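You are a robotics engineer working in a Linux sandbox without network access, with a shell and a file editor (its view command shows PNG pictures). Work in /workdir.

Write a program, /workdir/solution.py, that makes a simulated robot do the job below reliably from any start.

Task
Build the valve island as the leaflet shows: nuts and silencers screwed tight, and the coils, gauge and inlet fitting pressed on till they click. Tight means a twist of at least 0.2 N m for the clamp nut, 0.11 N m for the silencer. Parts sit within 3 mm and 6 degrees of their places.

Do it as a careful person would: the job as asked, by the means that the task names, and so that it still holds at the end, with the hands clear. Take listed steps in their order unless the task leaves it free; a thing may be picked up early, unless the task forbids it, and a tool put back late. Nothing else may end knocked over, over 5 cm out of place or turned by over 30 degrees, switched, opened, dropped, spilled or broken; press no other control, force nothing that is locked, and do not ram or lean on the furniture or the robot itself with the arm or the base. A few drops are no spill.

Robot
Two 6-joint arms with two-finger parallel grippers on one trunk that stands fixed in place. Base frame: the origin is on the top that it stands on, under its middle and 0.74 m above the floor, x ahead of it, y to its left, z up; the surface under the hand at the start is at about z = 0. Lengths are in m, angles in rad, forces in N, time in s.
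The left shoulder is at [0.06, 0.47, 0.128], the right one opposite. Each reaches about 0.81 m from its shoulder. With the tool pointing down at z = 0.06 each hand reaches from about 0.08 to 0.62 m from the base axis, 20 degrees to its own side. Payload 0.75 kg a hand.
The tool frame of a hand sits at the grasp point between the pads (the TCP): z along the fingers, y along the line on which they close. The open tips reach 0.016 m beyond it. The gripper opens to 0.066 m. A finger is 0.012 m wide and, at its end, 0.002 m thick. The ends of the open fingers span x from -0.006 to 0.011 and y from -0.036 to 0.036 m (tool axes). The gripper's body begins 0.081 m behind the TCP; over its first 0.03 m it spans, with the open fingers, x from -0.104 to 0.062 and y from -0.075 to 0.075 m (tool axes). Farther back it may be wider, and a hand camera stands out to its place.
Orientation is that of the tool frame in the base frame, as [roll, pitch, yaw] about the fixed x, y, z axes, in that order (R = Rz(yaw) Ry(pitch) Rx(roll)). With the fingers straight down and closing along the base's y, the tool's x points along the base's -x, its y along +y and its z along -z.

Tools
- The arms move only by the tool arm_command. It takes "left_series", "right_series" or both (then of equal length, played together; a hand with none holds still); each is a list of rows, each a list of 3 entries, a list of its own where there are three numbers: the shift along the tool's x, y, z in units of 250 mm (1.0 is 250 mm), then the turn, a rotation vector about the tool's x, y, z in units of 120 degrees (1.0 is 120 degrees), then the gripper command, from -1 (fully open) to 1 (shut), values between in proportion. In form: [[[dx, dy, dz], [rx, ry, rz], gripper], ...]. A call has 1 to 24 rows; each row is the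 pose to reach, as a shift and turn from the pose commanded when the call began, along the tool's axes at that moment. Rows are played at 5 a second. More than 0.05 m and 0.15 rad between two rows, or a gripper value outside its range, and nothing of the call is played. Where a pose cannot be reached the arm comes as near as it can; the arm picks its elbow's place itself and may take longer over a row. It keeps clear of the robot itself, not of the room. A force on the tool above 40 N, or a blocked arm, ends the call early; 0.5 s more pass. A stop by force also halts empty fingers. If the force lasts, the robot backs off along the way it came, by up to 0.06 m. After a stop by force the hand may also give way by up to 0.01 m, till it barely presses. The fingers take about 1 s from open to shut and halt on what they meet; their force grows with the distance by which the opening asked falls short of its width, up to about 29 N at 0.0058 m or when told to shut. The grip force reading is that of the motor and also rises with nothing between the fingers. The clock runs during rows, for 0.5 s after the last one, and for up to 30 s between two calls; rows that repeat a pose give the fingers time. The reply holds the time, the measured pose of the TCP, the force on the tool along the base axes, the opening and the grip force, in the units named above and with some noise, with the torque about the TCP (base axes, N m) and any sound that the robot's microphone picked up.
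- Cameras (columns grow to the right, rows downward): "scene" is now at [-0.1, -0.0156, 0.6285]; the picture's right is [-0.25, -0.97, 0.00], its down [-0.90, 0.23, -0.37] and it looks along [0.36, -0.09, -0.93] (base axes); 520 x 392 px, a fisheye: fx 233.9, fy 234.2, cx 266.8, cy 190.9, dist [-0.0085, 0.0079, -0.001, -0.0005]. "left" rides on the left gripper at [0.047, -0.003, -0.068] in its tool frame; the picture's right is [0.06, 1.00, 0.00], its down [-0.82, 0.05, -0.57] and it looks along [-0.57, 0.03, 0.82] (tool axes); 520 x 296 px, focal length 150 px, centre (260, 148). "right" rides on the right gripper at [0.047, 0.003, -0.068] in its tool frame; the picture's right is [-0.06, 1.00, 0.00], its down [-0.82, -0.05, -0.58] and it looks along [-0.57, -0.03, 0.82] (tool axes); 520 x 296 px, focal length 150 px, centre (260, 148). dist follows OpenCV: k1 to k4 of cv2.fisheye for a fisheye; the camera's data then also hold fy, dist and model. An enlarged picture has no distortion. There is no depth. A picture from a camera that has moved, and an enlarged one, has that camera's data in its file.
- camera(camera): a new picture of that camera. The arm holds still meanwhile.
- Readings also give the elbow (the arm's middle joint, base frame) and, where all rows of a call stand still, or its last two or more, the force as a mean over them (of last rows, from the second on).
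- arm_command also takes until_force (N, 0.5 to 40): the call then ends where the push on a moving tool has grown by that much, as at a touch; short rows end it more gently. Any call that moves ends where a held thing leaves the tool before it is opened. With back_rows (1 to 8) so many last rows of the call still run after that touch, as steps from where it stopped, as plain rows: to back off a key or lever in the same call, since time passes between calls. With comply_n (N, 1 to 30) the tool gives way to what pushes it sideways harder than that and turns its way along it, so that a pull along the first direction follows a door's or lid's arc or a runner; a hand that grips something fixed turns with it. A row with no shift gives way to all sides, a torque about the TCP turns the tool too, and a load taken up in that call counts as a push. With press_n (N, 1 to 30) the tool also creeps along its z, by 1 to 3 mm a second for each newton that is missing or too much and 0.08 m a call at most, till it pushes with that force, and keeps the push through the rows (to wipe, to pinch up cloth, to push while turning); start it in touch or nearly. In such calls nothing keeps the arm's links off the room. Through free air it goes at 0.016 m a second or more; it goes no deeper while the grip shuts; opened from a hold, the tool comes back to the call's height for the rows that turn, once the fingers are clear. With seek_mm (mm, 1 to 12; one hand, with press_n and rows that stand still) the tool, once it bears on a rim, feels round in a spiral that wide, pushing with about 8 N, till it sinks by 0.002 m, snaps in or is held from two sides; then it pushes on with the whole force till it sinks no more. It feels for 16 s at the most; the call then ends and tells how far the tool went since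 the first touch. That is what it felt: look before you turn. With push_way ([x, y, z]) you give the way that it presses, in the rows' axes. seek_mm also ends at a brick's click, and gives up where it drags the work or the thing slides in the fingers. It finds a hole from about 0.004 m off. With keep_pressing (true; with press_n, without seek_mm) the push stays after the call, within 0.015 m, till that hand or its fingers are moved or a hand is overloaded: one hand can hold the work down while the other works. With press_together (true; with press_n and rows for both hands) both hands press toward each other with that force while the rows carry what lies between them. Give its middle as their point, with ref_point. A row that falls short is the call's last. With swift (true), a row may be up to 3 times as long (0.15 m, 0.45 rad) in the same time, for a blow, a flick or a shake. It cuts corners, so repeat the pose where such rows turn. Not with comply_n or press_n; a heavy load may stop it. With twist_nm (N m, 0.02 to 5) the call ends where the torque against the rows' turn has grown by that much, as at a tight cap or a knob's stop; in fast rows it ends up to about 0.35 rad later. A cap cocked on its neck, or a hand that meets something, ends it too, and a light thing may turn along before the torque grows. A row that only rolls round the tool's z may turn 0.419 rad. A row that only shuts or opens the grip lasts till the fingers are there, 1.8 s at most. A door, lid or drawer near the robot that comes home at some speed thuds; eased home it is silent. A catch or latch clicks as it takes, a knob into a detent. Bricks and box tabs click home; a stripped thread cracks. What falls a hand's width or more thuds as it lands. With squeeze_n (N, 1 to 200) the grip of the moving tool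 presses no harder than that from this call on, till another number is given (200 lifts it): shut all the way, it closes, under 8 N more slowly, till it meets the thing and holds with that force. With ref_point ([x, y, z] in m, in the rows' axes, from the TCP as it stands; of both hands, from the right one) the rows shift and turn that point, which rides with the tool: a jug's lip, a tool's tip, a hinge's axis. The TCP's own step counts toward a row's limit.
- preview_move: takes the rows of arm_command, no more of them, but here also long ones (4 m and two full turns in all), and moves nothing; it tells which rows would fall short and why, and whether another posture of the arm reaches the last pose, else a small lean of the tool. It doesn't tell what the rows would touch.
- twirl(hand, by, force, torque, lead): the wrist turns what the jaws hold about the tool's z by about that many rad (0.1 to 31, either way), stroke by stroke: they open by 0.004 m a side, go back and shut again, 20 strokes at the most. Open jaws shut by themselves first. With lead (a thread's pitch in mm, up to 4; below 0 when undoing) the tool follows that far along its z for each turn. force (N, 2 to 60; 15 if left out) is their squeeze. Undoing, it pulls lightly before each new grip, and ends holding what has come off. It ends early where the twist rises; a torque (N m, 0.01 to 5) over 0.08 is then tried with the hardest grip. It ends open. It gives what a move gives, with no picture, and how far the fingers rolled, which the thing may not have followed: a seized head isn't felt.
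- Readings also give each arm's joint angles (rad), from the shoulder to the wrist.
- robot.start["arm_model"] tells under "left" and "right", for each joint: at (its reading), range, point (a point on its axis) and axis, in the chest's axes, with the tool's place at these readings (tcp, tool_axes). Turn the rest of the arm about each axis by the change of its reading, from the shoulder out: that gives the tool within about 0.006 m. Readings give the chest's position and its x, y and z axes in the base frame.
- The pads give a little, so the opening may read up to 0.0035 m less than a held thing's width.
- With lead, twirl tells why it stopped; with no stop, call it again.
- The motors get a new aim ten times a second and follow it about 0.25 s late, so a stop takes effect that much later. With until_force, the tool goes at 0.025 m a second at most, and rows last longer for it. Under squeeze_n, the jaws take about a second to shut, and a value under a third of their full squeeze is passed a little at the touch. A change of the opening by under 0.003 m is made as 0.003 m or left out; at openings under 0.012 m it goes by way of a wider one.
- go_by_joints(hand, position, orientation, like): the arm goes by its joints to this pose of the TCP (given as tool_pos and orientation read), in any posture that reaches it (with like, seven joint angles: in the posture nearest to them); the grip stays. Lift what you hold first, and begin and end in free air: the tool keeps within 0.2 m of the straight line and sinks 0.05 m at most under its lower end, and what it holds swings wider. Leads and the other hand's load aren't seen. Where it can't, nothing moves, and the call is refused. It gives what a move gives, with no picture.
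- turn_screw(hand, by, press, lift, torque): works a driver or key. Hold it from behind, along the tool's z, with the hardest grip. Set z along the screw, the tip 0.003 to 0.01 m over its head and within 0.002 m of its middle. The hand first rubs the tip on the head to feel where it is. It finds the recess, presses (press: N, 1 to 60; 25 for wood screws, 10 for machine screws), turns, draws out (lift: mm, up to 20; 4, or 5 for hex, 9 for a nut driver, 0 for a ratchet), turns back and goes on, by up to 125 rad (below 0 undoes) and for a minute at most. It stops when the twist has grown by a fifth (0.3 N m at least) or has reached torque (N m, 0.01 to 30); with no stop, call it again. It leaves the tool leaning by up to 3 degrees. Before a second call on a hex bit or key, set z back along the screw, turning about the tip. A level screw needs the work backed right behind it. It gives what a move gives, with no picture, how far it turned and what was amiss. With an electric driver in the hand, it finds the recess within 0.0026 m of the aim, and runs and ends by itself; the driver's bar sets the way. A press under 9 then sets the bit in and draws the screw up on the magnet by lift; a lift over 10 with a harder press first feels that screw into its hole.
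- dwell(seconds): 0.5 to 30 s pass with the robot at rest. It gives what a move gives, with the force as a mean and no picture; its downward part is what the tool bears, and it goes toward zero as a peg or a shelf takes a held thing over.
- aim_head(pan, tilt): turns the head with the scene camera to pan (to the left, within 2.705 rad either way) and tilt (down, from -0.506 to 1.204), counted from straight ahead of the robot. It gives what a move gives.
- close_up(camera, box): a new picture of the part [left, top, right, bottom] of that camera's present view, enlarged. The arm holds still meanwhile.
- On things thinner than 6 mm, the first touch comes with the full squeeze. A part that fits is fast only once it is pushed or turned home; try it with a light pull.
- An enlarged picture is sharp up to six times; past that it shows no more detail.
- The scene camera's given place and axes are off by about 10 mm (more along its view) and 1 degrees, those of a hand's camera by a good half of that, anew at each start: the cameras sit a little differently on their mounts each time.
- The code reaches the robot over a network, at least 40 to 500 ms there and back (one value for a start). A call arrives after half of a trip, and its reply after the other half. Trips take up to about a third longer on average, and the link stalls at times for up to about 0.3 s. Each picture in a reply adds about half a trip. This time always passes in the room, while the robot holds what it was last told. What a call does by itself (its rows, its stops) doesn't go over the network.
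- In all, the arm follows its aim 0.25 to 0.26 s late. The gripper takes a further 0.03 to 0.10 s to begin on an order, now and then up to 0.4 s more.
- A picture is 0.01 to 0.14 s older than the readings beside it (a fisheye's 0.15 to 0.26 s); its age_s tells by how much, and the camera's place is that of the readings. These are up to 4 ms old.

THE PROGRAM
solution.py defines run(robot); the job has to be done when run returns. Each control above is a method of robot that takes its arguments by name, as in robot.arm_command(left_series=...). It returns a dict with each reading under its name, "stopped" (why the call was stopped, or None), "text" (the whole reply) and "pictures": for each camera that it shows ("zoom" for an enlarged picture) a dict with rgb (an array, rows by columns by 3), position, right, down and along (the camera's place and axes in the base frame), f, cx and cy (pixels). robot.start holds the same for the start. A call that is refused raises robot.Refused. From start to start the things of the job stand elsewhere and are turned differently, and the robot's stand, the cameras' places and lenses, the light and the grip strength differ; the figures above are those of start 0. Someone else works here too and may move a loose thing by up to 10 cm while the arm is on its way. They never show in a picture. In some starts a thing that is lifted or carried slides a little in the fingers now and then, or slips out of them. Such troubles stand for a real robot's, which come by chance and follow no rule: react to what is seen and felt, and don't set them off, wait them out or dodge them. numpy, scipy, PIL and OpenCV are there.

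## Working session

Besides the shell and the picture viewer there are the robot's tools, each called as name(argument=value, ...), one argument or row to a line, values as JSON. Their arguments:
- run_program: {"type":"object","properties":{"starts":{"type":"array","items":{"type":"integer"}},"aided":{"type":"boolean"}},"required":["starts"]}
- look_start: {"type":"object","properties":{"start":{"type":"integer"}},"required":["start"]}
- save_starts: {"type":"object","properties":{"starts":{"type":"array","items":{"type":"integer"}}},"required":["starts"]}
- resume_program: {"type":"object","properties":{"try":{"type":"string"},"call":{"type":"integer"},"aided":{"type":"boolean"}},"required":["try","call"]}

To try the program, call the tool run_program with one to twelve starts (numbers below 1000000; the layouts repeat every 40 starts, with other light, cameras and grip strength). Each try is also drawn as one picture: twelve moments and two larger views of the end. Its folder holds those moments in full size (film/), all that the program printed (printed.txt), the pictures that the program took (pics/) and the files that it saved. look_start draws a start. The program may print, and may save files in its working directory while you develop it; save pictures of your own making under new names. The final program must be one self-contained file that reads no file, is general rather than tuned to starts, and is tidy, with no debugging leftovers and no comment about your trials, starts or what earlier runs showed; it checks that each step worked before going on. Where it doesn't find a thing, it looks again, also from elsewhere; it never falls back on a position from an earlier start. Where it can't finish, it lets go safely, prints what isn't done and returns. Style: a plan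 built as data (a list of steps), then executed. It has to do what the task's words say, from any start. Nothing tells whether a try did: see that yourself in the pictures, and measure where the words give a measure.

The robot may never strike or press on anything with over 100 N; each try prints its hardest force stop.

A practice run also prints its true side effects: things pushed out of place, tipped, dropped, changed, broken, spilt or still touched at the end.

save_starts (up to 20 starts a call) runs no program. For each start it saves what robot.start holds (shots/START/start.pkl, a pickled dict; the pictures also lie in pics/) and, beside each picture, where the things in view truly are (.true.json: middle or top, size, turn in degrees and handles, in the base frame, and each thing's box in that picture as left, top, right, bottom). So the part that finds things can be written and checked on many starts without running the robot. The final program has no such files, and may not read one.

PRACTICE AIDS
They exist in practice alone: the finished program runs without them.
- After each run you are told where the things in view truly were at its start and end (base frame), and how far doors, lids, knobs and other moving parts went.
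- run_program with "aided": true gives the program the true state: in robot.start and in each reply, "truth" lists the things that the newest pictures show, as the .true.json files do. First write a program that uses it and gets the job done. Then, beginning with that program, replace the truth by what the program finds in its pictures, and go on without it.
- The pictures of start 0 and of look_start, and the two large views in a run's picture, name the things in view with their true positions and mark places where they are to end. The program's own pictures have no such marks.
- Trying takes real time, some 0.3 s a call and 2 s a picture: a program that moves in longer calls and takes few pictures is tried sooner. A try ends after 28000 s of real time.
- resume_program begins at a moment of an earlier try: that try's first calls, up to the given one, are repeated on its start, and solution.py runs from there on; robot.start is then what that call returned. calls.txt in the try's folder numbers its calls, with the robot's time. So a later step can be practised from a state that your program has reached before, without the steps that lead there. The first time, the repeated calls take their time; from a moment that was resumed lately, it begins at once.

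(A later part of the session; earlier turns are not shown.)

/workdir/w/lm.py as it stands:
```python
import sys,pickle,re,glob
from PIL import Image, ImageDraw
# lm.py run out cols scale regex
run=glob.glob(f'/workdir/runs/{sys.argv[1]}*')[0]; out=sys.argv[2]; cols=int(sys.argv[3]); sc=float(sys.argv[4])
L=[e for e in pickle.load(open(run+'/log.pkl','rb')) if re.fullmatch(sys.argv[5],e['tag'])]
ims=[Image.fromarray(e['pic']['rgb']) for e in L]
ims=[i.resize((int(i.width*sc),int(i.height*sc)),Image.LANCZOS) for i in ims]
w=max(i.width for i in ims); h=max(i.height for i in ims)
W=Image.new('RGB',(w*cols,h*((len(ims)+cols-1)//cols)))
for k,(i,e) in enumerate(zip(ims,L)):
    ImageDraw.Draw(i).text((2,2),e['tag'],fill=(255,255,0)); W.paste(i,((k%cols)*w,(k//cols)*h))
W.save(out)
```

View /workdir/w/a.png

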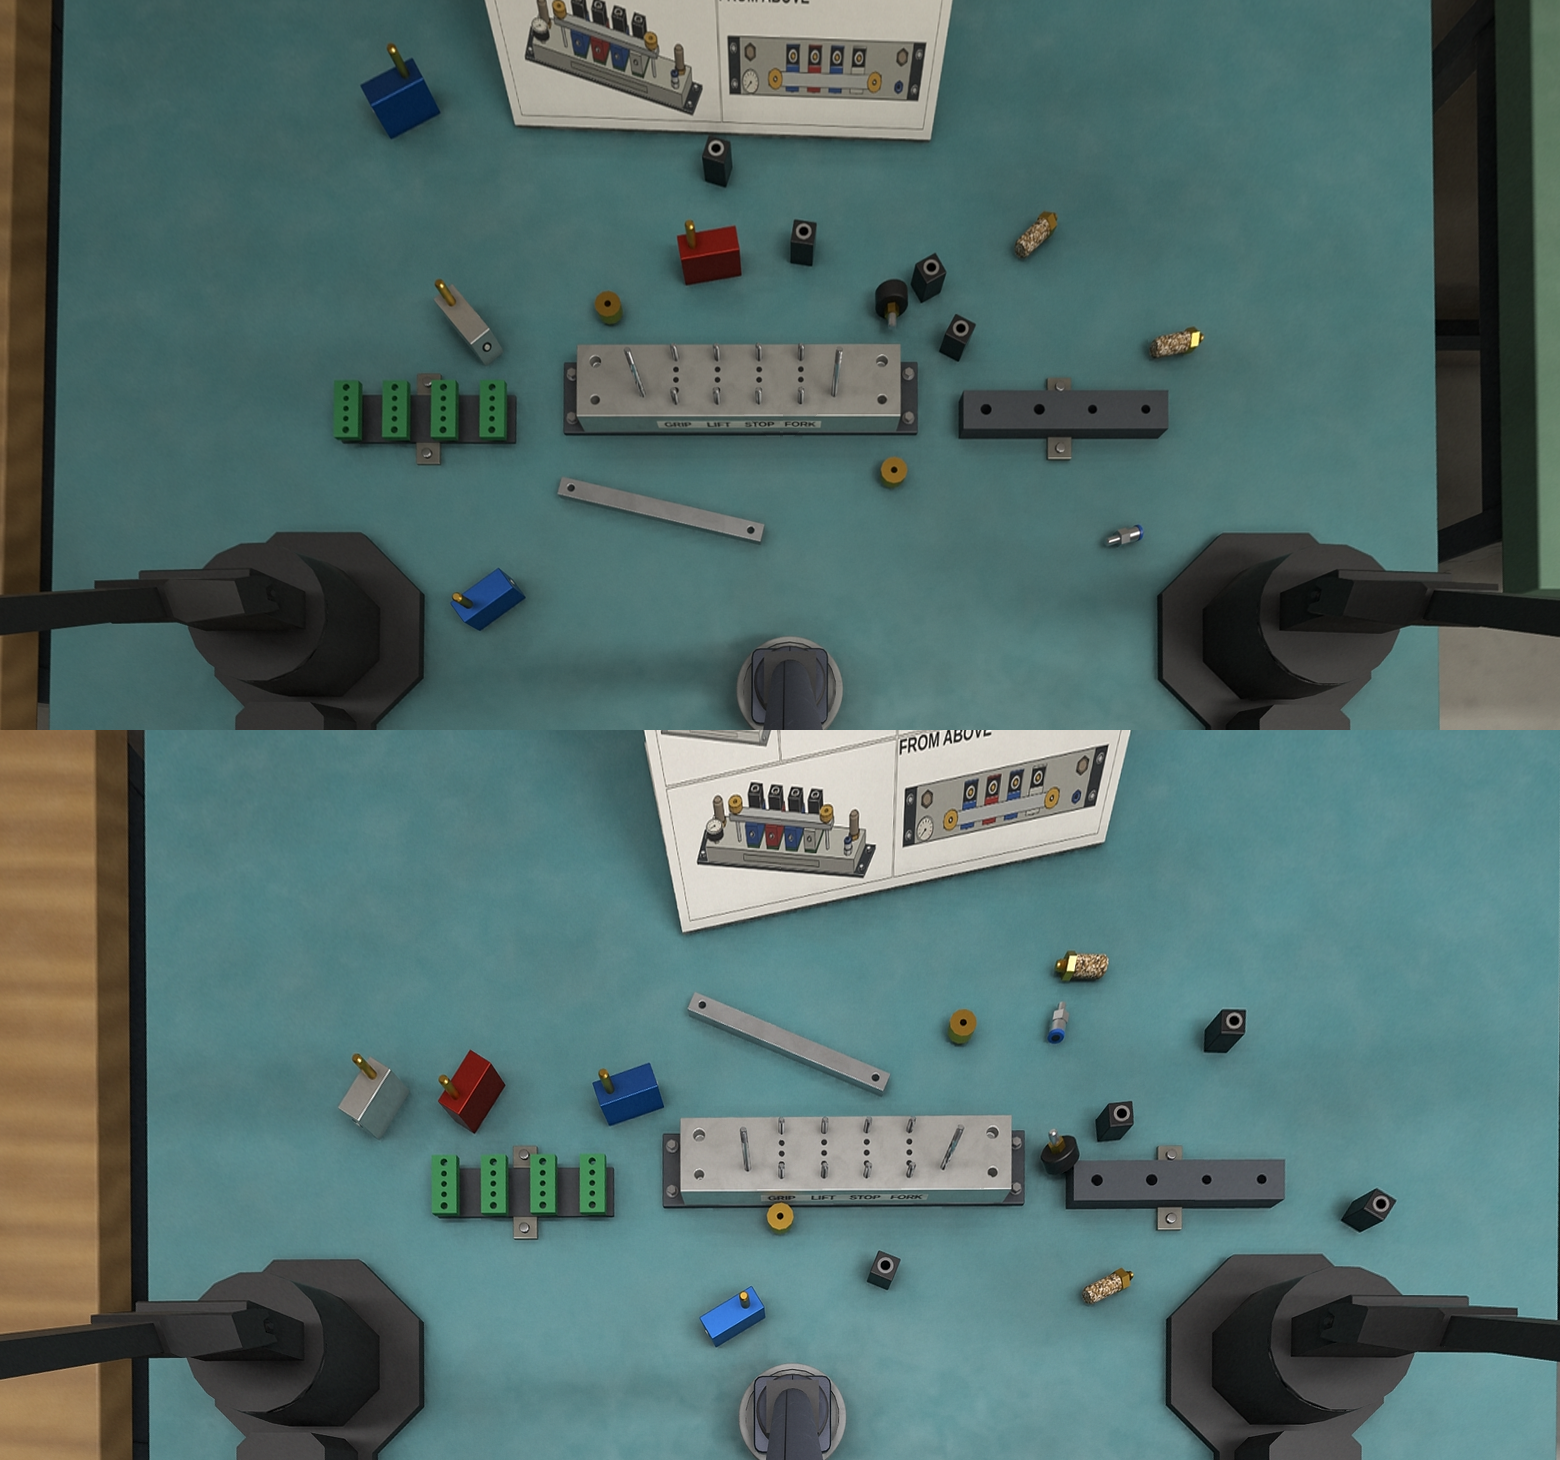

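View /workdir/w/c.png

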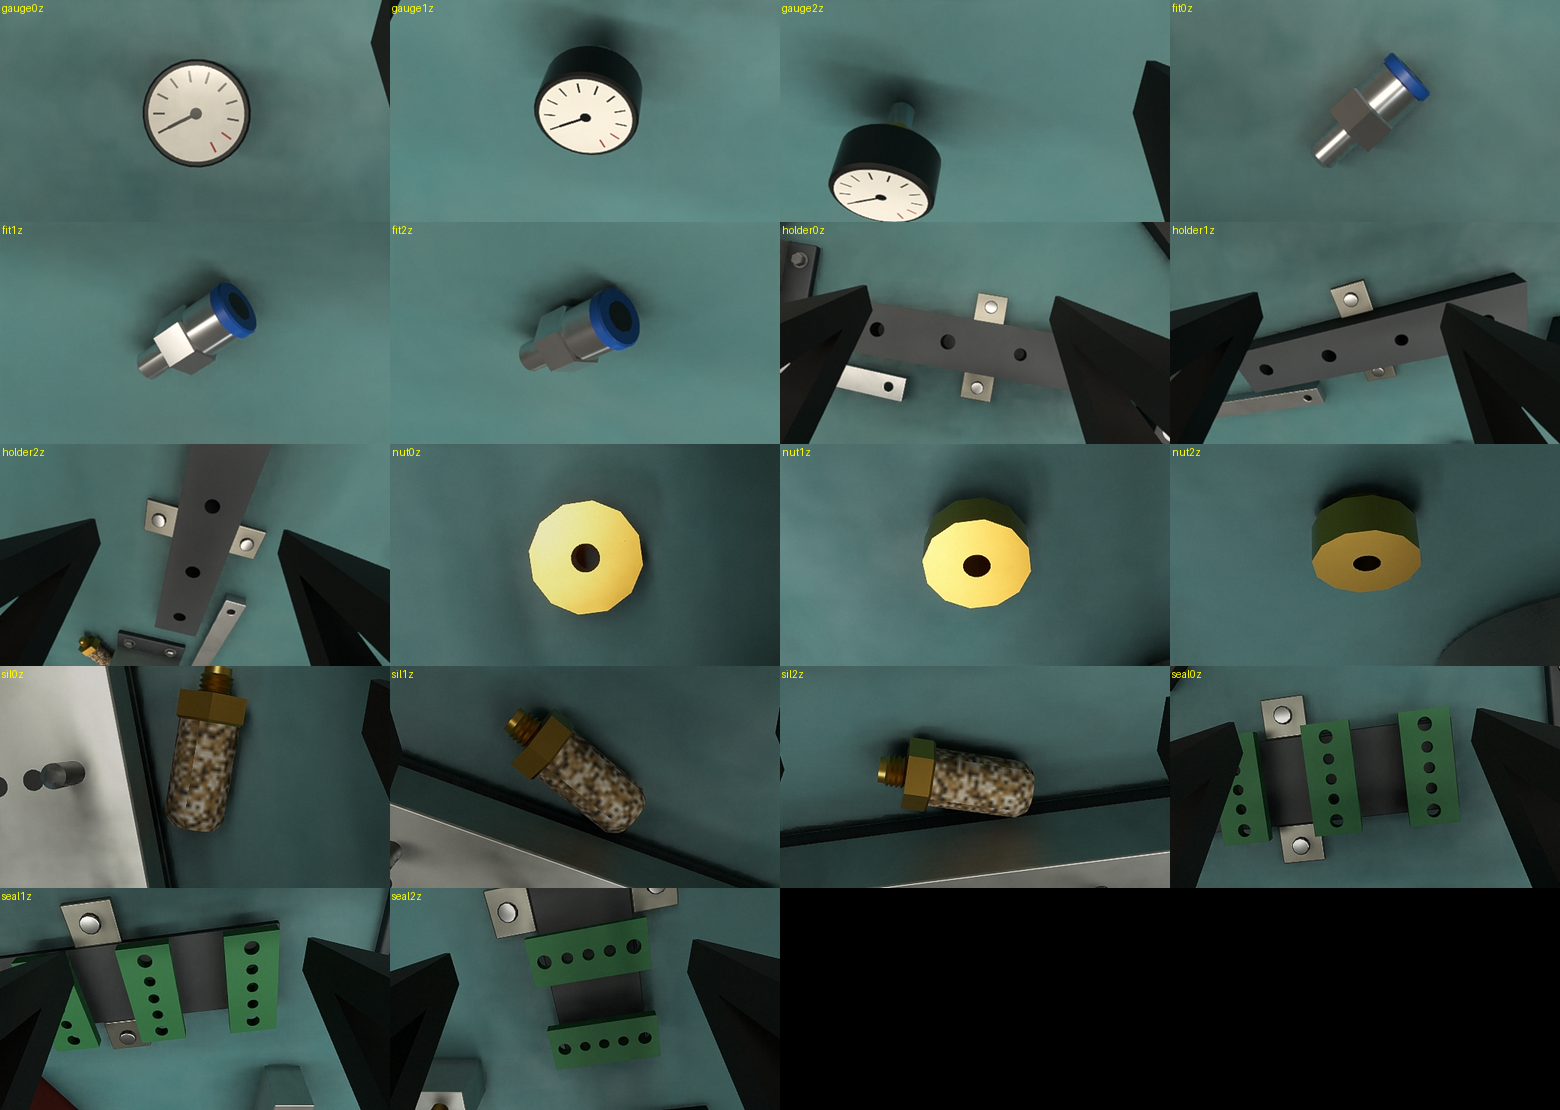

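```bash
mkdir -p /workdir/src && cd /workdir && cat > src/10_geometry.py <<'EOF'
"""Builds the valve island with two arms, guided by the head camera and the hand cameras."""
import itertools
from dataclasses import dataclass, field

import cv2
import numpy as np
from scipy.optimize import least_squares
from scipy.spatial import ConvexHull
from scipy.spatial.transform import Rotation

MM = 1e-3
DEG = np.pi / 180
EX, EY, EZ = np.eye(3)


# ---------------------------------------------------------------- rigid motions

def rot(vector):
    return cv2.Rodrigues(np.asarray(vector, float))[0]


def rotvec(R):
    return Rotation.from_matrix(R[:3, :3]).as_rotvec()


def pose(R=None, p=(0, 0, 0)):
    T = np.eye(4)
    T[:3, 3] = p
    if R is not None:
        T[:3, :3] = R
    return T


def shift(x=0.0, y=0.0, z=0.0):
    return pose(None, (x, y, z))


def spin(angle, axis=EZ):
    return pose(rot(axis * angle))


def inv(T):
    return pose(T[:3, :3].T, -T[:3, :3].T @ T[:3, 3])


def apply(T, points):
    return np.asarray(points) @ T[:3, :3].T + T[:3, 3]


def twist(x):
    return pose(rot(x[3:]), x[:3])


def untwist(T):
    return np.r_[T[:3, 3], rotvec(T)]


def unit(v):
    return v / (np.linalg.norm(v, axis=-1, keepdims=True) + 1e-12)


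def norm(v):
    return float(np.linalg.norm(v))


def wrap(angle, period=2 * np.pi):
    return (angle + period / 2) % period - period / 2


def gap(A, B):
    """Distance and angle between two poses."""
    return norm(A[:3, 3] - B[:3, 3]), norm(rotvec(A[:3, :3].T @ B[:3, :3]))


def swing(a, b):
    """The smallest rotation that takes direction a to direction b."""
    axis = np.cross(a, b)
    return rot(unit(axis) * np.arctan2(norm(axis), np.dot(a, b)))


def pointing_down(yaw, lean=0.0):
    """Tool axes with the fingers down, leaning forward along the yaw by the given angle."""
    return rot(EZ * yaw) @ rot(-EY * lean) @ np.diag([-1.0, 1.0, -1.0])


# ---------------------------------------------------------------- arm kinematics

UPPER, ELBOW_SET, FORE, HAND = 0.30594, 0.1974, 0.3, 0.1997
JOINT_LOW = np.array([-3.054, -1.815, 0.035, -3.054, -1.833, -3.054])
JOINT_HIGH = np.array([3.054, 1.222, 3.107, 3.054, 2.199, 3.054])
TOOL_AXES = np.array([[0.0, 0, 1], [0, 1, 0], [-1, 0, 0]])


def forward(shoulder, q, full=False):
    """Tool pose for joint angles; with full also the Jacobian, the elbow and the wrist."""
    R1 = rot(EZ * q[0])
    R3 = R1 @ rot(EY * (q[1] + q[2] - np.pi / 2))
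    R4 = R3 @ rot(EX * q[3])
    R5 = R4 @ rot(EY * q[4])
    elbow = shoulder + R1 @ [UPPER * np.sin(q[1] + ELBOW_SET), 0, UPPER * np.cos(q[1] + ELBOW_SET)]
    wrist = elbow + FORE * R3[:, 0]
    T = pose(R5 @ rot(EX * q[5]) @ TOOL_AXES, wrist + HAND * R5[:, 0])
    if not full:
        return T
    axes = np.array([EZ, R1[:, 1], R1[:, 1], R3[:, 0], R4[:, 1], R5[:, 0]])
    levers = T[:3, 3] - np.array([shoulder, shoulder, elbow, wrist, wrist, wrist])
    return T, np.vstack([np.cross(axes, levers).T, axes.T]), elbow, wrist


def inverse(shoulder, T):
    """Elbow-up joint angles for one tool pose or a stack of them; NaN where out of reach."""
    T = np.asarray(T)
    w = T[..., :3, 3] - HAND * T[..., :3, 2] - shoulder
    q1, r, h = np.arctan2(w[..., 1], w[..., 0]), np.hypot(w[..., 0], w[..., 1]), w[..., 2]
    d = np.hypot(r, h)
    with np.errstate(invalid="ignore"):
        lean = np.arctan2(r, h) - np.arccos((UPPER ** 2 + d ** 2 - FORE ** 2) / (2 * UPPER * d))
    pitch = np.arctan2(UPPER * np.cos(lean) - h, r - UPPER * np.sin(lean))
    c1, s1, c, s = np.cos(q1), np.sin(q1), np.cos(pitch), np.sin(pitch)
    R3t = np.stack([np.stack([c1 * c, s1 * c, -s], -1), np.stack([-s1, c1, 0 * c1], -1),
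                    np.stack([c1 * s, s1 * s, c], -1)], -2)
    W = R3t @ T[..., :3, :3] @ TOOL_AXES.T
    q2 = lean - ELBOW_SET
    return np.stack([q1, q2, pitch + np.pi / 2 - q2, np.arctan2(W[..., 1, 0], -W[..., 2, 0]),
                     np.arccos(np.clip(W[..., 0, 0], -1, 1)), np.arctan2(W[..., 0, 1], W[..., 0, 2])], -1)

EOF
cat > w/t6.py <<'EOF'
exec(open('/workdir/src/10_geometry.py').read())
import pickle
np.set_printoptions(precision=3,suppress=True,linewidth=150)
E=[];C=[]
for s in range(40):
    st=pickle.load(open(f'/workdir/shots/{s}/start.pkl','rb')); C.append(np.r_[st['chest position'],np.ravel(st['chest axes'])])
    for h,sg in(('left',1),('right',-1)):
        q=np.array(st[h+'_joint angles'])[[0,1,3,4,5,6]]*[-sg,1,1,-sg,1,-sg]
        T=pose(Rotation.from_euler('xyz',st[h+'_orientation']).as_matrix(),st[h+'_tool_pos']); S=np.array([.06,.47*sg,.128])
        E.append(np.r_[(inverse(S,T)-q)*1e3,untwist(inv(forward(S,q))@T)*1e3,untwist(inv(forward(S,inverse(S,T)))@T).max()])
print(np.mean(E,0),np.std(E,0),np.mean(C,0),np.std(C,0),sep='\n'); print(st.keys()); print(st['text'][:600])
L=pickle.load(open('/workdir/runs/007_start15/log.pkl','rb')); print(L[3]['read'])
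EOF
python3 w/t6.py; head -20 runs/007_start15/calls.txt | cut -c1-200; ls runs/007_start15/pics | head
```

```text
[ 0.071 -2.029  2.693  0.043 -1.09  -0.115  0.192  0.058 -0.083 -0.043 -0.782 -0.221  0.   ]
[0.659 1.606 2.659 0.978 1.789 1.1   0.263 0.392 0.262 0.917 1.102 1.133 0.   ]
[ 0.    -0.     0.128  1.     0.     0.    -0.     1.     0.     0.     0.     1.   ]
[0. 0. 0. 0. 0. 0. 0. 0. 0. 0. 0. 0.]
dict_keys(['stopped', 'text', 'clock', 'left_tool_pos', 'left_orientation', 'left_ft_force', 'left_wrist_torque', 'left_opening', 'left_gripper_force', 'left_joint angles', 'left_elbow', 'right_tool_pos', 'right_orientation', 'right_ft_force', 'right_wrist_torque', 'right_opening', 'right_gripper_force', 'right_joint angles', 'right_elbow', 'chest position', 'chest axes', 'head pan, tilt', 'pictures', 'arm_model'])
clock: 0.0
left_tool_pos: [0.3054, 0.1781, 0.2511]
left_orientation: [3.13, -0.009, 3.138]
left_ft_force: [-0.2, -1.0, 0.2]
left_wrist_torque: [-0.03, 0.0, 0.01]
left_opening: 0.0659
left_gripper_force: 0.0
left_joint angles: [0.873, 0.087, 0.0, 1.386, 0.0, 1.682, 0.869]
left_elbow: [0.1149, 0.404, 0.4219]
right_tool_pos: [0.3961, -0.4707, 0.2446]
right_orientation: [-3.141, -0.014, -3.141]
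right_ft_force: [-0.3, -0.8, 0.7]
right_wrist_torque: [-0.01, 0.04, 0.03]
right_opening: 0.0659
right_gripper_force: 0.0
right_joint angles: [-0.002, -0.066, 0.0, 1.595, 0.0, 1.628, -0.003]
right_elbow: [0.
{'stopped': None, 'clock': 10.1, 'left_tool_pos': [0.28, 0.4753, 0.3282], 'left_orientation': [-3.124, -0.003, -3.142], 'left_ft_force': [1.9, -0.4, 0.4], 'left_wrist_torque': [0.06, -0.14, 0.01], 'left_opening': 0.0329, 'left_gripper_force': 0.1, 'left_joint angles': [-0.04, -0.4, 0.0, 1.632, 0.017, 1.915, -0.033], 'left_elbow': [-0.0021, 0.4679, 0.428], 'right_tool_pos': [0.2805, -0.4735, 0.3255], 'right_orientation': [3.127, -0.007, 3.138], 'right_ft_force': [0.4, -0.1, -2.3], 'right_wrist_torque': [-0.06, -0.16, -0.02], 'right_opening': 0.0659, 'right_gripper_force': 0.0, 'right_joint angles': [-0.028, -0.4, 0.0, 1.639, 0.014, 1.909, -0.021], 'right_elbow': [-0.0018, -0.468, 0.4281], 'chest position': [-0.0, 0.0, 0.128], 'chest axes': [[1.0, 0.0, 0.0], [0.0, 1.0, 0.0], [0.0, 0.0, 1.0]], 'head pan, tilt': [-0.14, 1.201], 'pictures': {'scene': {'position': array([-0.099, -0.009,  0.628]), 'right': array([-0.139, -0.99 ,  0.   ]), 'down': array([-0.923,  0.13 , -0.362]), 'along': array([ 0.359, -0.05 , -0.932]), 'f': 233.9, 'cx': 266.8, 'cy': 190.9, 'fy': 234.2, 'dist': array([-0.009,  0.008, -0.001, -0.001]), 'model': 'fisheye', 'age_s': 0.189, 'rgb': array([[[0, 0, 0],
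        [2, 2, 1],
        [1, 2, 1],
        ...,
        [1, 1, 1],
        [1, 1, 1],
        [1, 0, 1]],

       [[0, 0, 0],
        [1, 1, 1],
        [1, 1, 1],
        ...,
        [0, 0, 0],
        [0, 0, 0],
        [0, 0, 0]],

       [[0, 0, 0],
        [0, 0, 0],
        [0, 0, 0],
        ...,
        [0, 0, 0],
        [0, 0, 0],
        [1, 0, 0]],

       ...,

       [[0, 0, 0],
        [0, 0, 0],
        [0, 0, 0],
        ...,
        [1, 1, 1],
        [0, 0, 1],
        [0, 1, 0]],

       [[0, 0, 0],
        [0, 0, 0],
        [0, 0, 0],
        ...,
        [1, 1, 1],
        [0, 0, 0],
        [0, 0, 0]],

       [[0, 0, 0],
        [0, 1, 1],
        [0, 0, 1],
        ...,
        [1, 2, 1],
        [1, 1, 1],
        [2, 0, 1]]], shape=(392, 520, 3), dtype=uint8)}, 'right': {'position': array([ 0.284, -0.253,  0.32 ]), 'right': array([ 0.058,  0.998, -0.009]), 'down': array([ 0.823, -0.042,  0.567]), 'along': array([ 0.565, -0.04 , -0.824]), 'f': 150.1, 'cx': 260.0, 'cy': 148.0, 'age_s': 0.035, 'rgb': array([[[ 75, 114, 112],
        [ 74, 112, 110],
        [ 70, 107, 104],
        ...,
        [ 70, 104, 102],
        [ 71, 105, 102],
        [ 73, 105, 103]],

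       [[ 68, 105, 103],
        [ 68, 106, 103],
        [ 70, 106, 103],
        ...,
        [ 73, 107, 104],
        [ 72, 106, 103],
        [ 73, 107, 104]],

       [[ 69, 106, 104],
        [ 68, 104, 102],
        [ 69, 106, 102],
        ...,
        [ 74, 108, 105],
        [ 73, 107, 104],
        [ 72, 107, 104]],

       ...,

       [[  5,   6,   4],
        [  7,   7,   6],
        [  6,   7,   6],
        ...,
        [  6,   7,   6],
        [  7,   8,   6],
        [  8,   9,   7]],

       [[  6,   6,   4],
        [  6,   7,   7],
        [  7,   8,   6],
        ...,
        [  8,   9,   8],
        [  7,   7,   7],
        [  5,   6,   5]],

       [[  7,   7,   7],
        [  6,   7,   7],
        [  7,   8,   7],
        ...,
        [  8,   8,   8],
        [  5,   5,   5],
        [  4,   5,   4]]], shape=(296, 520, 3), dtype=uint8)}, 'left': {'position': array([0.298, 0.071, 0.318]), 'right': array([-0.054,  0.998,  0.015]), 'down': array([0.823, 0.036, 0.567]), 'along': array([ 0.566,  0.043, -0.823]), 'f': 150.1, 'cx': 260.0, 'cy': 148.0, 'age_s': 0.024, 'rgb': array([[[126, 122, 104],
        [127, 121, 104],
        [137, 131, 112],
        ...,
        [ 85, 118, 112],
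        [ 87, 120, 114],
        [ 87, 121, 115]],

       [[129, 124, 107],
        [131, 126, 108],
        [129, 124, 106],
        ...,
        [ 87, 121, 115],
        [ 88, 123, 116],
        [ 87, 122, 115]],

       [[128, 124, 108],
        [136, 131, 114],
        [131, 125, 107],
        ...,
        [ 87, 122, 116],
        [ 89, 124, 117],
        [ 88, 124, 117]],

       ...,

       [[ 27,  27,  23],
        [ 18,  19,  16],
        [ 21,  22,  20],
        ...,
        [ 10,  11,   8],
        [ 10,  11,   8],
        [  9,  10,   8]],

       [[ 13,  14,  12],
        [ 21,  22,  20],
        [ 28,  29,  28],
        ...,
        [ 10,  11,   9],
        [ 10,  11,   8],
        [  9,  10,   7]],

       [[ 14,  17,  15],
        [ 28,  31,  29],
        [ 32,  33,  31],
        ...,
        [ 10,  11,   9],
        [ 10,  11,   8],
        [  9,  10,   8]]], shape=(296, 520, 3), dtype=uint8)}}, 'arm_model': {'left': {'at': [0.94562, 0.53756, 0.0, 0.71593, 0.00105, 1.90607, 0.94003], 'range': [[-3.05433, 3.05433], [-1.81514, 1.22173], [0.0, 0.0], [0.03491, 3.10669], [-3.05433, 3.05433], [-1.8326, 2.19911], [-3.05433, 3.05433]], 'point': [[0.06, 0.47, -0.048], [0.06, 0.47, 0.0], [0.06, 0.47, 0.0], [0.1798, 0.3039, 0.2272], [0.291, 0.1499, 0.2896], [0.3466, 0.0728, 0.3208], [0.3454, 0.0743, 0.2161]], 'axis': [[0.0, 0.0, -1.0], [0.8109, 0.5852, 0.0], [0.0, 0.0, 0.0], [0.8109, 0.5852, 0.0], [-0.556, 0.7704, -0.3119], [0.8111, 0.5849, -0.001], [0.0115, -0.0141, 0.9998]], 'slides': [False, False, False, False, False, False, False], 'tcp': [0.3444, 0.0756, 0.1211], 'tool_axes': [[-0.9999, 0.0052, 0.0107], [0.0053, 0.9999, 0.0141], [-0.0107, 0.0141, -0.9998]]}, 'right': {'at': [0.67108, -0.03456, 0.0, 1.53397, 0.0, 1.65736, 0.66776], 'range': [[-3.05433, 3.05433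], [-1.81514, 1.22173], [0.0, 0.0], [0.03491, 3.10669], [-3.05433, 3.05433], [-1.8326, 2.19911], [-3.05433, 3.05433]], 'point': [[0.06, -0.47, -0.048], [0.06, -0.47, 0.0], [0.06, -0.47, 0.0], [0.0985, -0.4394, 0.3019], [0.2547, -0.3154, 0.3162], [0.3328, -0.2534, 0.3233], [0.3316, -0.2544, 0.2186]], 'axis': [[0.0, 0.0, 1.0], [-0.6218, 0.7832, 0.0], [0.0, 0.0, 0.0], [-0.6218, 0.7832, 0.0], [0.7812, 0.6202, 0.0714], [-0.6218, 0.7832, 0.0001], [-0.0118, -0.0093, -0.9999]], 'slides': [False, False, False, False, False, False, False], 'tcp': [0.3306, -0.2553, 0.1236], 'tool_axes': [[-0.9999, -0.0024, 0.0111], [-0.0025, 1.0, -0.0093], [-0.011, -0.0093, -0.9999]]}}, "left joints allow a turn about the tool's z of": [2.967, -2.967], "right joints allow a turn about the tool's z of": [2.967, -2.967], 'left_mean force': [1.72, -0.21, -0.44], 'right_mean force': [-0.02, 0.08, -3.09]}
1 2.8 s arm_command
2 4.8 s arm_command
3 6.9 s arm_command
4 7.1 s camera
5 7.5 s close_up
6 10.1 s arm_command
7 10.3 s camera
8 10.6 s close_up
9 13.3 s arm_command
10 13.5 s camera
11 13.8 s close_up
12 16.5 s arm_command
13 18.6 s arm_command
14 18.8 s camera
15 19.1 s close_up
16 21.8 s arm_command
17 22.0 s camera
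18 22.3 s close_up
19 24.9 s arm_command
20 25.2 s camera
000_left.json
000_left.png
000_right.json
000_right.png
000_scene.json
000_scene.png
005_left.json
005_left.png
006_zoom.json
006_zoom.png
```

```bash
cd /workdir && cat > w/x1.py <<'EOF'
import pickle
SH={'left':np.array([.06,.47,.128]),'right':np.array([.06,-.47,.128])}
class X:
    def __init__(s,robot):
        s.robot=robot; s.r={k:v for k,v in robot.start.items() if k!='pictures'}; s.g={'left':-1,'right':-1}; s.log=[]; s.C={h:s.T(h) for h in SH}; s.sys=[]
    def T(s,h): return pose(Rotation.from_euler('xyz',s.r[h+'_orientation']).as_matrix(),s.r[h+'_tool_pos'])
    def call(s,name,**k):
        r=getattr(s.robot,name)(**k); s.r.update({a:b for a,b in r.items() if a!='pictures'}); return r
    def rows(s,h,Ts,**kw):
        for i in range(0,len(Ts),24):
            rows=[]
            for T in Ts[i:i+24]:
                d=untwist(inv(s.C[h])@T); rows.append([list(d[:3]/.25),list(d[3:]/(120*DEG)),s.g[h]])
            r=s.call('arm_command',**{h+'_series':rows},**kw); s.C[h]=T
            if r['stopped']: print('stopped',r['stopped']); s.C[h]=s.T(h); break
        return r
    def goq(s,h,q,hold=0):
        q0=inverse(SH[h],s.C[h]); n=1
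        while True:
            Ts=[forward(SH[h],q0+(q-q0)*(i+1)/n) for i in range(n)]; g=np.array([gap(a,b) for a,b in zip([s.C[h]]+Ts,Ts)])
            if g[:,0].max()<.048 and g[:,1].max()<.145 and n*.14>abs(q[5]-q0[5]): break
            n+=1
        return s.rows(h,Ts+[Ts[-1]]*hold)
    def go(s,h,T,hold=0): return s.goq(h,inverse(SH[h],T),hold)
    def shot(s,cam,tag,box=None):
        r=s.robot.camera(camera=cam) if box is None else s.robot.close_up(camera=cam,box=[float(b) for b in box])
        p=r['pictures'][cam if box is None else 'zoom']; s.log.append(dict(tag=tag,cam=cam,pic=p,read={k:v for k,v in s.r.items() if k not in('text','truth','arm_model')})); return p
    def rec(s,h,tag): s.sys.append(dict(h=h,tag=tag,C=s.C[h].copy(),T=s.T(h),q=s.r[h+'_joint angles'],F=s.r[h+'_ft_force']+s.r[h+'_wrist_torque'],Fm=s.r.get(h+'_mean force'),t=s.r['clock']))
def run(robot):
    x=X(robot); rng=np.random.default_rng(0)
    x.go('left',pose(pointing_down(0),(.28,.47,.33)))
    h='right'
    for P in((.3,-.03,.16),(.28,-.25,.14),(.25,.02,.2)):
        x.go(h,pose(pointing_down(.5),P)); x.rec(h,'big')
        for k in range(3): x.call('dwell',seconds=.5+k); x.rec(h,'dwell')
        q0=inverse(SH[h],x.C[h]); q=q0.copy()
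        for k in range(30):
            q=q+rng.normal(size=6)*rng.choice([.003,.008,.02])*[1,1.5,1.3,1,1,1]-.2*(q-q0)
            x.rows(h,[forward(SH[h],q)]*int(rng.choice([1,1,3]))); x.rec(h,'small')
            if k%6==5:
                r=x.call('dwell',seconds=1); x.rec(h,'dwell')
    print(r['text']); print(x.rows(h,[x.C[h]]*3)['text'])
    x.go('right',pose(pointing_down(1.45,.55),(.27,-.12,.2)),3)
    for k,yaw in enumerate((0,-.785,-1.571,-2.356,-3.14,.785,1.571)):
        x.go('left',pose(pointing_down(yaw),(.28,.13,.14)),3); x.shot('right',f'g{k}'); x.shot('right',f'g{k}z',[130,110,390,258])
    pickle.dump(x.log,open('log.pkl','wb')); pickle.dump(x.sys,open('sys.pkl','wb'))
EOF
cat src/10_geometry.py w/x1.py > solution.py
```

```text
(no output)
```

run_program(
  starts=[1],
)

```text
start 1: the program crashed; ended at 114 s after 92 calls; force stops 0; side effects: none; picture: runs/008_start1/film.png
truly, at the start (base frame, m): clamp bar middle [0.39, 0.14, 0.005], turned 77.0 degrees; seal plate middle [0.23, 0.337, 0.017], turned -90.0 degrees; blue valve middle [0.325, -0.067, 0.028], turned -30.0 degrees; seal plate middle [0.23, 0.289, 0.017], turned -90.0 degrees; red valve middle [0.154, -0.073, 0.028], turned -45.0 degrees; seal plate middle [0.23, 0.241, 0.017], turned -90.0 degrees; blue valve middle [0.08, 0.034, 0.028], turned 14.0 degrees; seal plate middle [0.23, 0.193, 0.017], turned -90.0 degrees; silver valve middle [0.153, 0.179, 0.028], turned -74.0 degrees; solenoid coil middle [0.418, -0.118, 0.013], turned 100.0 degrees; solenoid coil middle [0.302, -0.436, 0.013], turned 135.0 degrees; solenoid coil middle [0.482, -0.181, 0.013], turned 37.0 degrees; solenoid coil middle [0.463, -0.467, 0.013], turned 23.0 degrees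; clamp nut middle [0.365, -0.001, 0.008], turned 85.0 degrees; clamp nut middle [0.143, 0.044, 0.008], turned 115.0 degrees; silencer middle [0.204, -0.519, 0.009], turned 178.0 degrees
truly, at the end (base frame, m): clamp bar middle [0.39, 0.14, 0.005], turned 77.0 degrees; seal plate middle [0.23, 0.337, 0.017], turned -90.0 degrees; blue valve middle [0.325, -0.067, 0.028], turned -30.0 degrees; seal plate middle [0.23, 0.289, 0.017], turned -90.0 degrees; red valve middle [0.154, -0.073, 0.028], turned -45.0 degrees; seal plate middle [0.23, 0.241, 0.017], turned -90.0 degrees; blue valve middle [0.08, 0.034, 0.028], turned 14.0 degrees; seal plate middle [0.23, 0.193, 0.017], turned -90.0 degrees; silver valve middle [0.153, 0.179, 0.028], turned -74.0 degrees; solenoid coil middle [0.418, -0.118, 0.013], turned 100.0 degrees; solenoid coil middle [0.482, -0.181, 0.013], turned 37.0 degrees; clamp nut middle [0.365, -0.001, 0.008], turned 85.0 degrees; clamp nut middle [0.143, 0.044, 0.008], turned 115.0 degrees; silencer middle [0.204, -0.519, 0.009], turned 178.0 degrees; inlet fitting middle [0.482, -0.246, 0.007], turned -103.0 degrees; pressure gauge middle [0.373, -0.253, 0.018], turned 122.0 degrees
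Traceback (most recent call last):
  File "solution.py", line 165, in run
    x.rows(h,[forward(SH[h],q)]*int(rng.choice([1,1,3]))); x.rec(h,'small')
    ~~~~~~^^^^^^^^^^^^^^^^^^^^^^^^^^^^^^^^^^^^^^^^^^^^^^^
  File "solution.py", line 140, in rows
    r=s.call('arm_command',**{h+'_series':rows},**kw); s.C[h]=T
  File "solution.py", line 134, in call
    r=getattr(s.robot,name)(**k); s.r.update({a:b for a,b in r.items() if a!='pictures'}); return r
Refused: row 1 steps farther than a row can; nothing moved
```

```bash
cd /workdir && sed -i 's/x.rows(h,\[forward(SH\[h\],q)\]\*int(rng.choice(\[1,1,3\])))/x.goq(h,q,int(rng.choice([0,0,2])))/; s/(.25,.02,.2)/(.22,-.02,.2)/' w/x1.py && cat src/10_geometry.py w/x1.py > solution.py
```

```text
(no output)
```

run_program(
  starts=[1],
)

```text
start 1: the program ran to its end; ended at 175 s after 142 calls; force stops 0; side effects: none; picture: runs/009_start1/film.png
truly, at the start (base frame, m): clamp bar middle [0.39, 0.14, 0.005], turned 77.0 degrees; seal plate middle [0.23, 0.337, 0.017], turned -90.0 degrees; blue valve middle [0.325, -0.067, 0.028], turned -30.0 degrees; seal plate middle [0.23, 0.289, 0.017], turned -90.0 degrees; red valve middle [0.154, -0.073, 0.028], turned -45.0 degrees; seal plate middle [0.23, 0.241, 0.017], turned -90.0 degrees; blue valve middle [0.08, 0.034, 0.028], turned 14.0 degrees; seal plate middle [0.23, 0.193, 0.017], turned -90.0 degrees; silver valve middle [0.153, 0.179, 0.028], turned -74.0 degrees; solenoid coil middle [0.418, -0.118, 0.013], turned 100.0 degrees; solenoid coil middle [0.302, -0.436, 0.013], turned 135.0 degrees; solenoid coil middle [0.482, -0.181, 0.013], turned 37.0 degrees; solenoid coil middle [0.463, -0.467, 0.013], turned 23.0 degrees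; clamp nut middle [0.365, -0.001, 0.008], turned 85.0 degrees; clamp nut middle [0.143, 0.044, 0.008], turned 115.0 degrees; silencer middle [0.204, -0.519, 0.009], turned 178.0 degrees
truly, at the end (base frame, m): clamp bar middle [0.39, 0.14, 0.005], turned 77.0 degrees; seal plate middle [0.23, 0.337, 0.017], turned -90.0 degrees; blue valve middle [0.325, -0.067, 0.028], turned -30.0 degrees; seal plate middle [0.23, 0.289, 0.017], turned -90.0 degrees; red valve middle [0.154, -0.073, 0.028], turned -45.0 degrees; seal plate middle [0.23, 0.241, 0.017], turned -90.0 degrees; blue valve middle [0.08, 0.034, 0.028], turned 14.0 degrees; seal plate middle [0.23, 0.193, 0.017], turned -90.0 degrees; silver valve middle [0.153, 0.179, 0.028], turned -74.0 degrees; solenoid coil middle [0.418, -0.118, 0.013], turned 100.0 degrees; solenoid coil middle [0.302, -0.436, 0.013], turned 135.0 degrees; solenoid coil middle [0.482, -0.181, 0.013], turned 37.0 degrees; solenoid coil middle [0.463, -0.467, 0.013], turned 23.0 degrees; clamp nut middle [0.365, -0.001, 0.008], turned 85.0 degrees; clamp nut middle [0.143, 0.044, 0.008], turned 115.0 degrees; silencer middle [0.204, -0.519, 0.009], turned 178.0 degrees
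clock: 143.2
left_tool_pos: [0.2798, 0.4701, 0.3307]
left_orientation: [-3.14, 0.004, -3.14]
left_ft_force: [0.2, 0.5, 0.0]
left_mean force: [-0.07, 0.04, -0.37]
left_wrist_torque: [-0.02, -0.01, 0.0]
left_opening: 0.066
left_gripper_force: 0.0
left_joint angles: [-0.002, -0.401, 0.0, 1.621, 0.002, 1.92, -0.002]
left_elbow: [-0.002, 0.47, 0.427]
right_tool_pos: [0.2323, -0.0147, 0.1848]
right_orientation: [-3.123, 0.017, -2.651]
right_ft_force: [1.5, 2.3, 2.6]
right_mean force: [1.2, 2.09, 2.52]
right_wrist_torque: [-0.17, 0.12, 0.01]
right_opening: 0.066
right_gripper_force: 0.1
right_joint angles: [1.218, 0.464, 0.0, 1.056, -0.024, 1.621, 0.726]
right_elbow: [0.125, -0.2942, 0.3699]
chest position: [-0.0001, 0.0001, 0.1282]
chest axes: [[1.0, 0.0, 0.0], [0.0, 1.0, 0.0], [0.0, 0.0, 1.0]]
head pan, tilt: [0.002, 1.201]
clock: 144.5
left_tool_pos: [0.2798, 0.4701, 0.3307]
left_orientation: [-3.14, 0.004, -3.14]
left_ft_force: [0.1, -0.4, 0.6]
left_mean force: [0.34, -0.12, -0.23]
left_wrist_torque: [0.02, -0.05, 0.0]
left_opening: 0.066
left_gripper_force: 0.0
left_joint angles: [-0.002, -0.401, 0.0, 1.621, 0.002, 1.92, -0.002]
left_elbow: [-0.002, 0.47, 0.427]
right_tool_pos: [0.2323, -0.0147, 0.1846]
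right_orientation: [-3.123, 0.016, -2.651]
right_ft_force: [0.5, 0.8, 2.9]
right_mean force: [1.08, 1.74, 2.07]
right_wrist_torque: [-0.13, 0.1, -0.01]
right_opening: 0.066
right_gripper_force: 0.1
right_joint angles: [1.22, 0.464, 0.0, 1.058, -0.024, 1.621, 0.726]
right_elbow: [0.125, -0.2942, 0.3699]
right joints allow a turn about the tool's z of: [2.269, -3.665]
chest position: [-0.0001, 0.0001, 0.1282]
chest axes: [[1.0, 0.0, 0.0], [0.0, 1.0, 0.0], [0.0, 0.0, 1.0]]
head pan, tilt: [0.002, 1.201]
```

```bash
cd /workdir && python3 w/lm.py 009 w/c.png 3 1 'g\dz?' && cat > w/t7.py <<'EOF'
exec(open('/workdir/src/10_geometry.py').read())
import pickle
np.set_printoptions(precision=1,suppress=True,linewidth=170)
S=np.array([.06,-.47,.128]); D=pickle.load(open('/workdir/runs/009_start1/sys.pkl','rb')); pc=pq=None
for d in D[:42]:
    c=inverse(S,d['C']); q=inverse(S,d['T']); J=forward(S,q,True)[1]
    if pc is not None: print(d['tag'][:2],round(d['t']-pt,1),'dc',(c-pc)*1e3,'lag',(c-q)*1e3,'tau',-J.T@d['F']*[1/43,1/265,1/227,1/10.4,1/37.1,1/10.4]*1e3)
    pc,pt=c,d['t']
EOF
python3 w/t7.py
```

```text
dw 1.1 dc [0. 0. 0. 0. 0. 0.] lag [ -4.1   3.9 -12.9   4.5   0.1  -4.5] tau [  4.3  -3.5 -11.7   4.2 -54.3  -0.9]
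dw 2.2 dc [0. 0. 0. 0. 0. 0.] lag [ -4.1   2.4 -10.    4.5  -1.2  -4.4] tau [  3.3  -3.1  -9.9  -0.7 -45.   -0.9]
dw 3.1 dc [0. 0. 0. 0. 0. 0.] lag [-4.   2.5 -9.2  3.3 -0.2 -6.4] tau [  1.1  -0.7  -6.3   3.6 -31.8   0.9]
sm 0.9 dc [ 1.  -1.6  6.7  0.8 -4.3  2.9] lag [-3.  -0.  -1.3  4.2 -4.8 -3.5] tau [ -1.6   1.4  -0.6  -2.2 -10.8  -1.9]
sm 0.8 dc [  7.4  -8.1 -14.5  -5.2   1.2 -19.2] lag [-0.1 -8.5 -6.8  4.1 -2.3 -6.1] tau [ 14.   -1.4  -3.4  16.1 -15.9  -4.7]
sm 0.9 dc [-11.6  -6.8  -4.1  -1.7   3.9  11.6] lag [ -2.6 -14.2  -5.5   2.4  -1.4   1.6] tau [-0.6 -0.2  3.5 -1.3 17.6 -0.8]
sm 1.5 dc [ 28.  -16.6  11.5  19.3   1.7 -13.9] lag [ -2.6 -26.7   5.4   8.1  -1.8  -3.4] tau [-7.3 -2.5  4.7 -5.8 38.7  0.1]
sm 0.8 dc [-14.1  13.2 -26.2  -6.8  -3.7  14.5] lag [ -4.3 -12.6  -2.4   2.8  -5.5   2.7] tau [  1.8  -5.5  -8.4  -3.9 -26.   -1.1]
sm 0.9 dc [-1.1  1.   4.8  1.1  4.7 -3. ] lag [ -5.3 -12.9   5.4   3.5  -6.9  -2.3] tau [ -2.6  -1.6  -7.3  -7.  -32.9   1.9]
dw 1.6 dc [0. 0. 0. 0. 0. 0.] lag [ -5.5 -13.    6.3   4.3  -8.2  -2.5] tau [ -3.1  -3.4  -7.9  -5.4 -29.1  -0.9]
sm 0.8 dc [ 2.1  7.3  5.4 -2.4  3.7  7.3] lag [-3.3 -6.1 11.6  3.7 -5.2 -0.1] tau [ 0.7  4.3  5.5 -2.9 14.5  0.9]
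sm 0.9 dc [  8.2   6.6  -9.3  -1.    3.8 -10.4] lag [ 1.3 -1.5 -0.3  4.2 -1.4 -1. ] tau [  3.5  -4.8 -10.8   1.1 -39.9   0.9]
sm 0.8 dc [  4.6  21.9 -25.7 -14.  -10.9 -21.4] lag [  1.   -5.6   6.3   2.8 -14.7  -6. ] tau [  5.2  -1.4  -9.4  -1.4 -49.4  -3. ]
sm 0.9 dc [-8.9  0.6  7.6 14.7 10.5 11.4] lag [-3.9 -6.2 11.3  8.3 -7.8  5. ] tau [ -4.9  -1.8  -5.    0.1 -19.5   2. ]
sm 1.2 dc [-2.7  4.7 19.2 -5.9 12.4 -6.5] lag [-2.9 -3.1 15.5  1.4 -3.9 -3.8] tau [ 1.4  3.   3.2  1.1  9.2 -0. ]
sm 1.3 dc [ 0.2 -4.2 12.7  0.8 -6.5  4.2] lag [-2.9 -6.   7.5  3.  -3.2  1.3] tau [ 4.5  3.2  4.6  5.8 10.6  0.1]
dw 1.6 dc [0. 0. 0. 0. 0. 0.] lag [-2.4 -7.1  8.3  2.  -4.6  1.8] tau [11.7  5.9  6.9 14.6 13.8  0.2]
sm 1.0 dc [-28.2  15.3  17.5  26.  -18.4  38.3] lag [-1.6  1.7  7.4  8.6 -3.9  0.1] tau [-5.5  2.3 -0.  -3.4 -9.6 -0.2]
sm 1.3 dc [ 15.6 -11.8  -8.8  -3.1   8.6  -1.9] lag [  2.6 -11.   -2.3   4.6  -3.9  -2.2] tau [  9.   -4.8  -7.6  23.8 -21.   -0. ]
sm 0.9 dc [-10.8 -21.1   5.9   3.4  -2.7 -11.4] lag [ -4.3 -31.8   8.4   5.   -8.4   1.2] tau [ 5.7 -2.1  4.3 14.4 32.5 -1.2]
sm 0.8 dc [ -1.8  -3.3   1.9 -11.9   0.3  -2.3] lag [ -5.6 -32.3   9.5   5.6  -7.4  -0.4] tau [ -5.5   0.2   6.9 -17.6  35.3  -1.8]
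sm 0.8 dc [ 1.8  3.   6.3 -8.9 10.5  5.7] lag [ -3.5 -29.2  14.9   1.4  -1.5   1.8] tau [ -8.5   0.2   9.8 -18.1  56.8   3.1]
sm 0.9 dc [ 5.5  3.5  1.1 -0.8 -7.3 -1.6] lag [  2.5 -23.8   8.7   1.5  -7.5   0.7] tau [ 4.4  1.3 10.7  3.1 52.4  2.1]
dw 1.7 dc [0. 0. 0. 0. 0. 0.] lag [  2.2 -23.    7.7   1.5  -7.3   0.4] tau [-14.1   2.3   9.8 -32.2  43.5   0.4]
sm 0.8 dc [-10.4   2.4  -8.3  -9.1  -9.9   1.3] lag [ -5.9 -21.2   0.1   2.  -11.7   0.9] tau [ -3.7  -4.7  -3.9 -10.4  -5.4   4.1]
sm 1.3 dc [ 7.  -1.3  3.3  5.2  3.9 -8.2] lag [  1.  -21.3   3.    8.4  -6.7  -4.5] tau [ 0.1 -4.3 -3.6  2.  -3.5  0.9]
sm 1.2 dc [ 8.4 11.8  8.2  7.6  6.1 -6.7] lag [  0.4 -10.3   3.9   8.8   1.4  -4.1] tau [ 3.4  2.4  7.5 12.2 32.1  0.7]
sm 1.5 dc [ -0.9 -12.9   8.2  -3.9  -0.9  -5. ] lag [ -1.  -21.8  10.5   5.   -5.1  -4.3] tau [-3.9 -1.   3.5 -9.3 25.1 -3.8]
sm 1.2 dc [  0.  -18.5  -1.6  -1.7 -10.9 -16.4] lag [ -1.4 -31.7   6.8   4.3 -10.7  -3.3] tau [ 1.8 -4.3  1.8  8.6 26.9 -1.2]
sm 0.9 dc [-2.3 -3.4 -6.8 14.1  0.4  6.8] lag [ -3.3 -29.7  -0.3   9.3  -8.9  -0.4] tau [-6.7 -3.2  0.9 -2.9 14.7  0.6]
dw 1.6 dc [0. 0. 0. 0. 0. 0.] lag [ -3.4 -28.8  -0.1   8.6  -7.2  -1.5] tau [-4.4 -3.9  0.  -4.1 14.3  0.8]
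sm 1.3 dc [13.8 14.7  8.1 -2.9  8.1  7.7] lag [  1.1 -13.    5.3   5.7  -1.2   0.1] tau [-3.6  0.9  5.5 -8.3 27.6 -0.9]
sm 1.3 dc [-2.6 -5.9 -0.6 -8.5 -1.6  2.6] lag [ -1.1 -19.3   5.7   1.5  -9.6   3.1] tau [ -6.7  -1.2   2.2 -14.3  14.4  -3.8]
sm 0.8 dc [ 10.6  -4.1 -15.9   9.4 -10.1  30.5] lag [  0.2 -21.8 -10.9   9.5  -1.1   5.1] tau [-8.5 -4.8 -1.  -8.1 10.5  0.8]
sm 1.2 dc [-13.3 -55.6 -35.3  18.9   0.4  -9.1] lag [ -6.7 -28.6  -0.   14.   -4.6  -5.1] tau [-9.4 -7.5 -5.6 -8.9  0.5  0.6]
sm 0.9 dc [-26.8  -3.7  -6.6   5.1 -11.9 -13.9] lag [ -4.9 -31.4   0.1  10.6 -11.6  -2.2] tau [-1.7 -5.6 -2.6  7.1  4.7  1.3]
sm 0.9 dc [ 6.4 18.2  5.2 -7.2 -0.1 -0.2] lag [  0.  -12.9   8.8   4.4 -12.3  -3.8] tau [2.5 1.8 2.7 0.6 5.8 3.1]
dw 1.6 dc [0. 0. 0. 0. 0. 0.] lag [  0.  -11.2   5.8   3.8  -8.3  -3.6] tau [-2.  -1.2  1.4 -9.7 10.1  1.8]
bi 1.9 dc [-271.3 -578.   982.6  -31.2 -300.9 -279.9] lag [ -4.5 -10.5   5.9  -0.5  -2.5  -3.7] tau [ -6.1  -0.5   7.5 -25.9  30.5  -5.7]
dw 1.2 dc [0. 0. 0. 0. 0. 0.] lag [-6.2 -9.   1.1  0.9 -1.7 -5.9] tau [ 2.1  0.2  7.7 -4.5 25.6 -5.7]
dw 2.1 dc [0. 0. 0. 0. 0. 0.] lag [-4.9 -7.6 -0.9 -0.5  1.3 -2.2] tau [-0.6 -0.2  7.  -9.6 24.9 -0.9]
```

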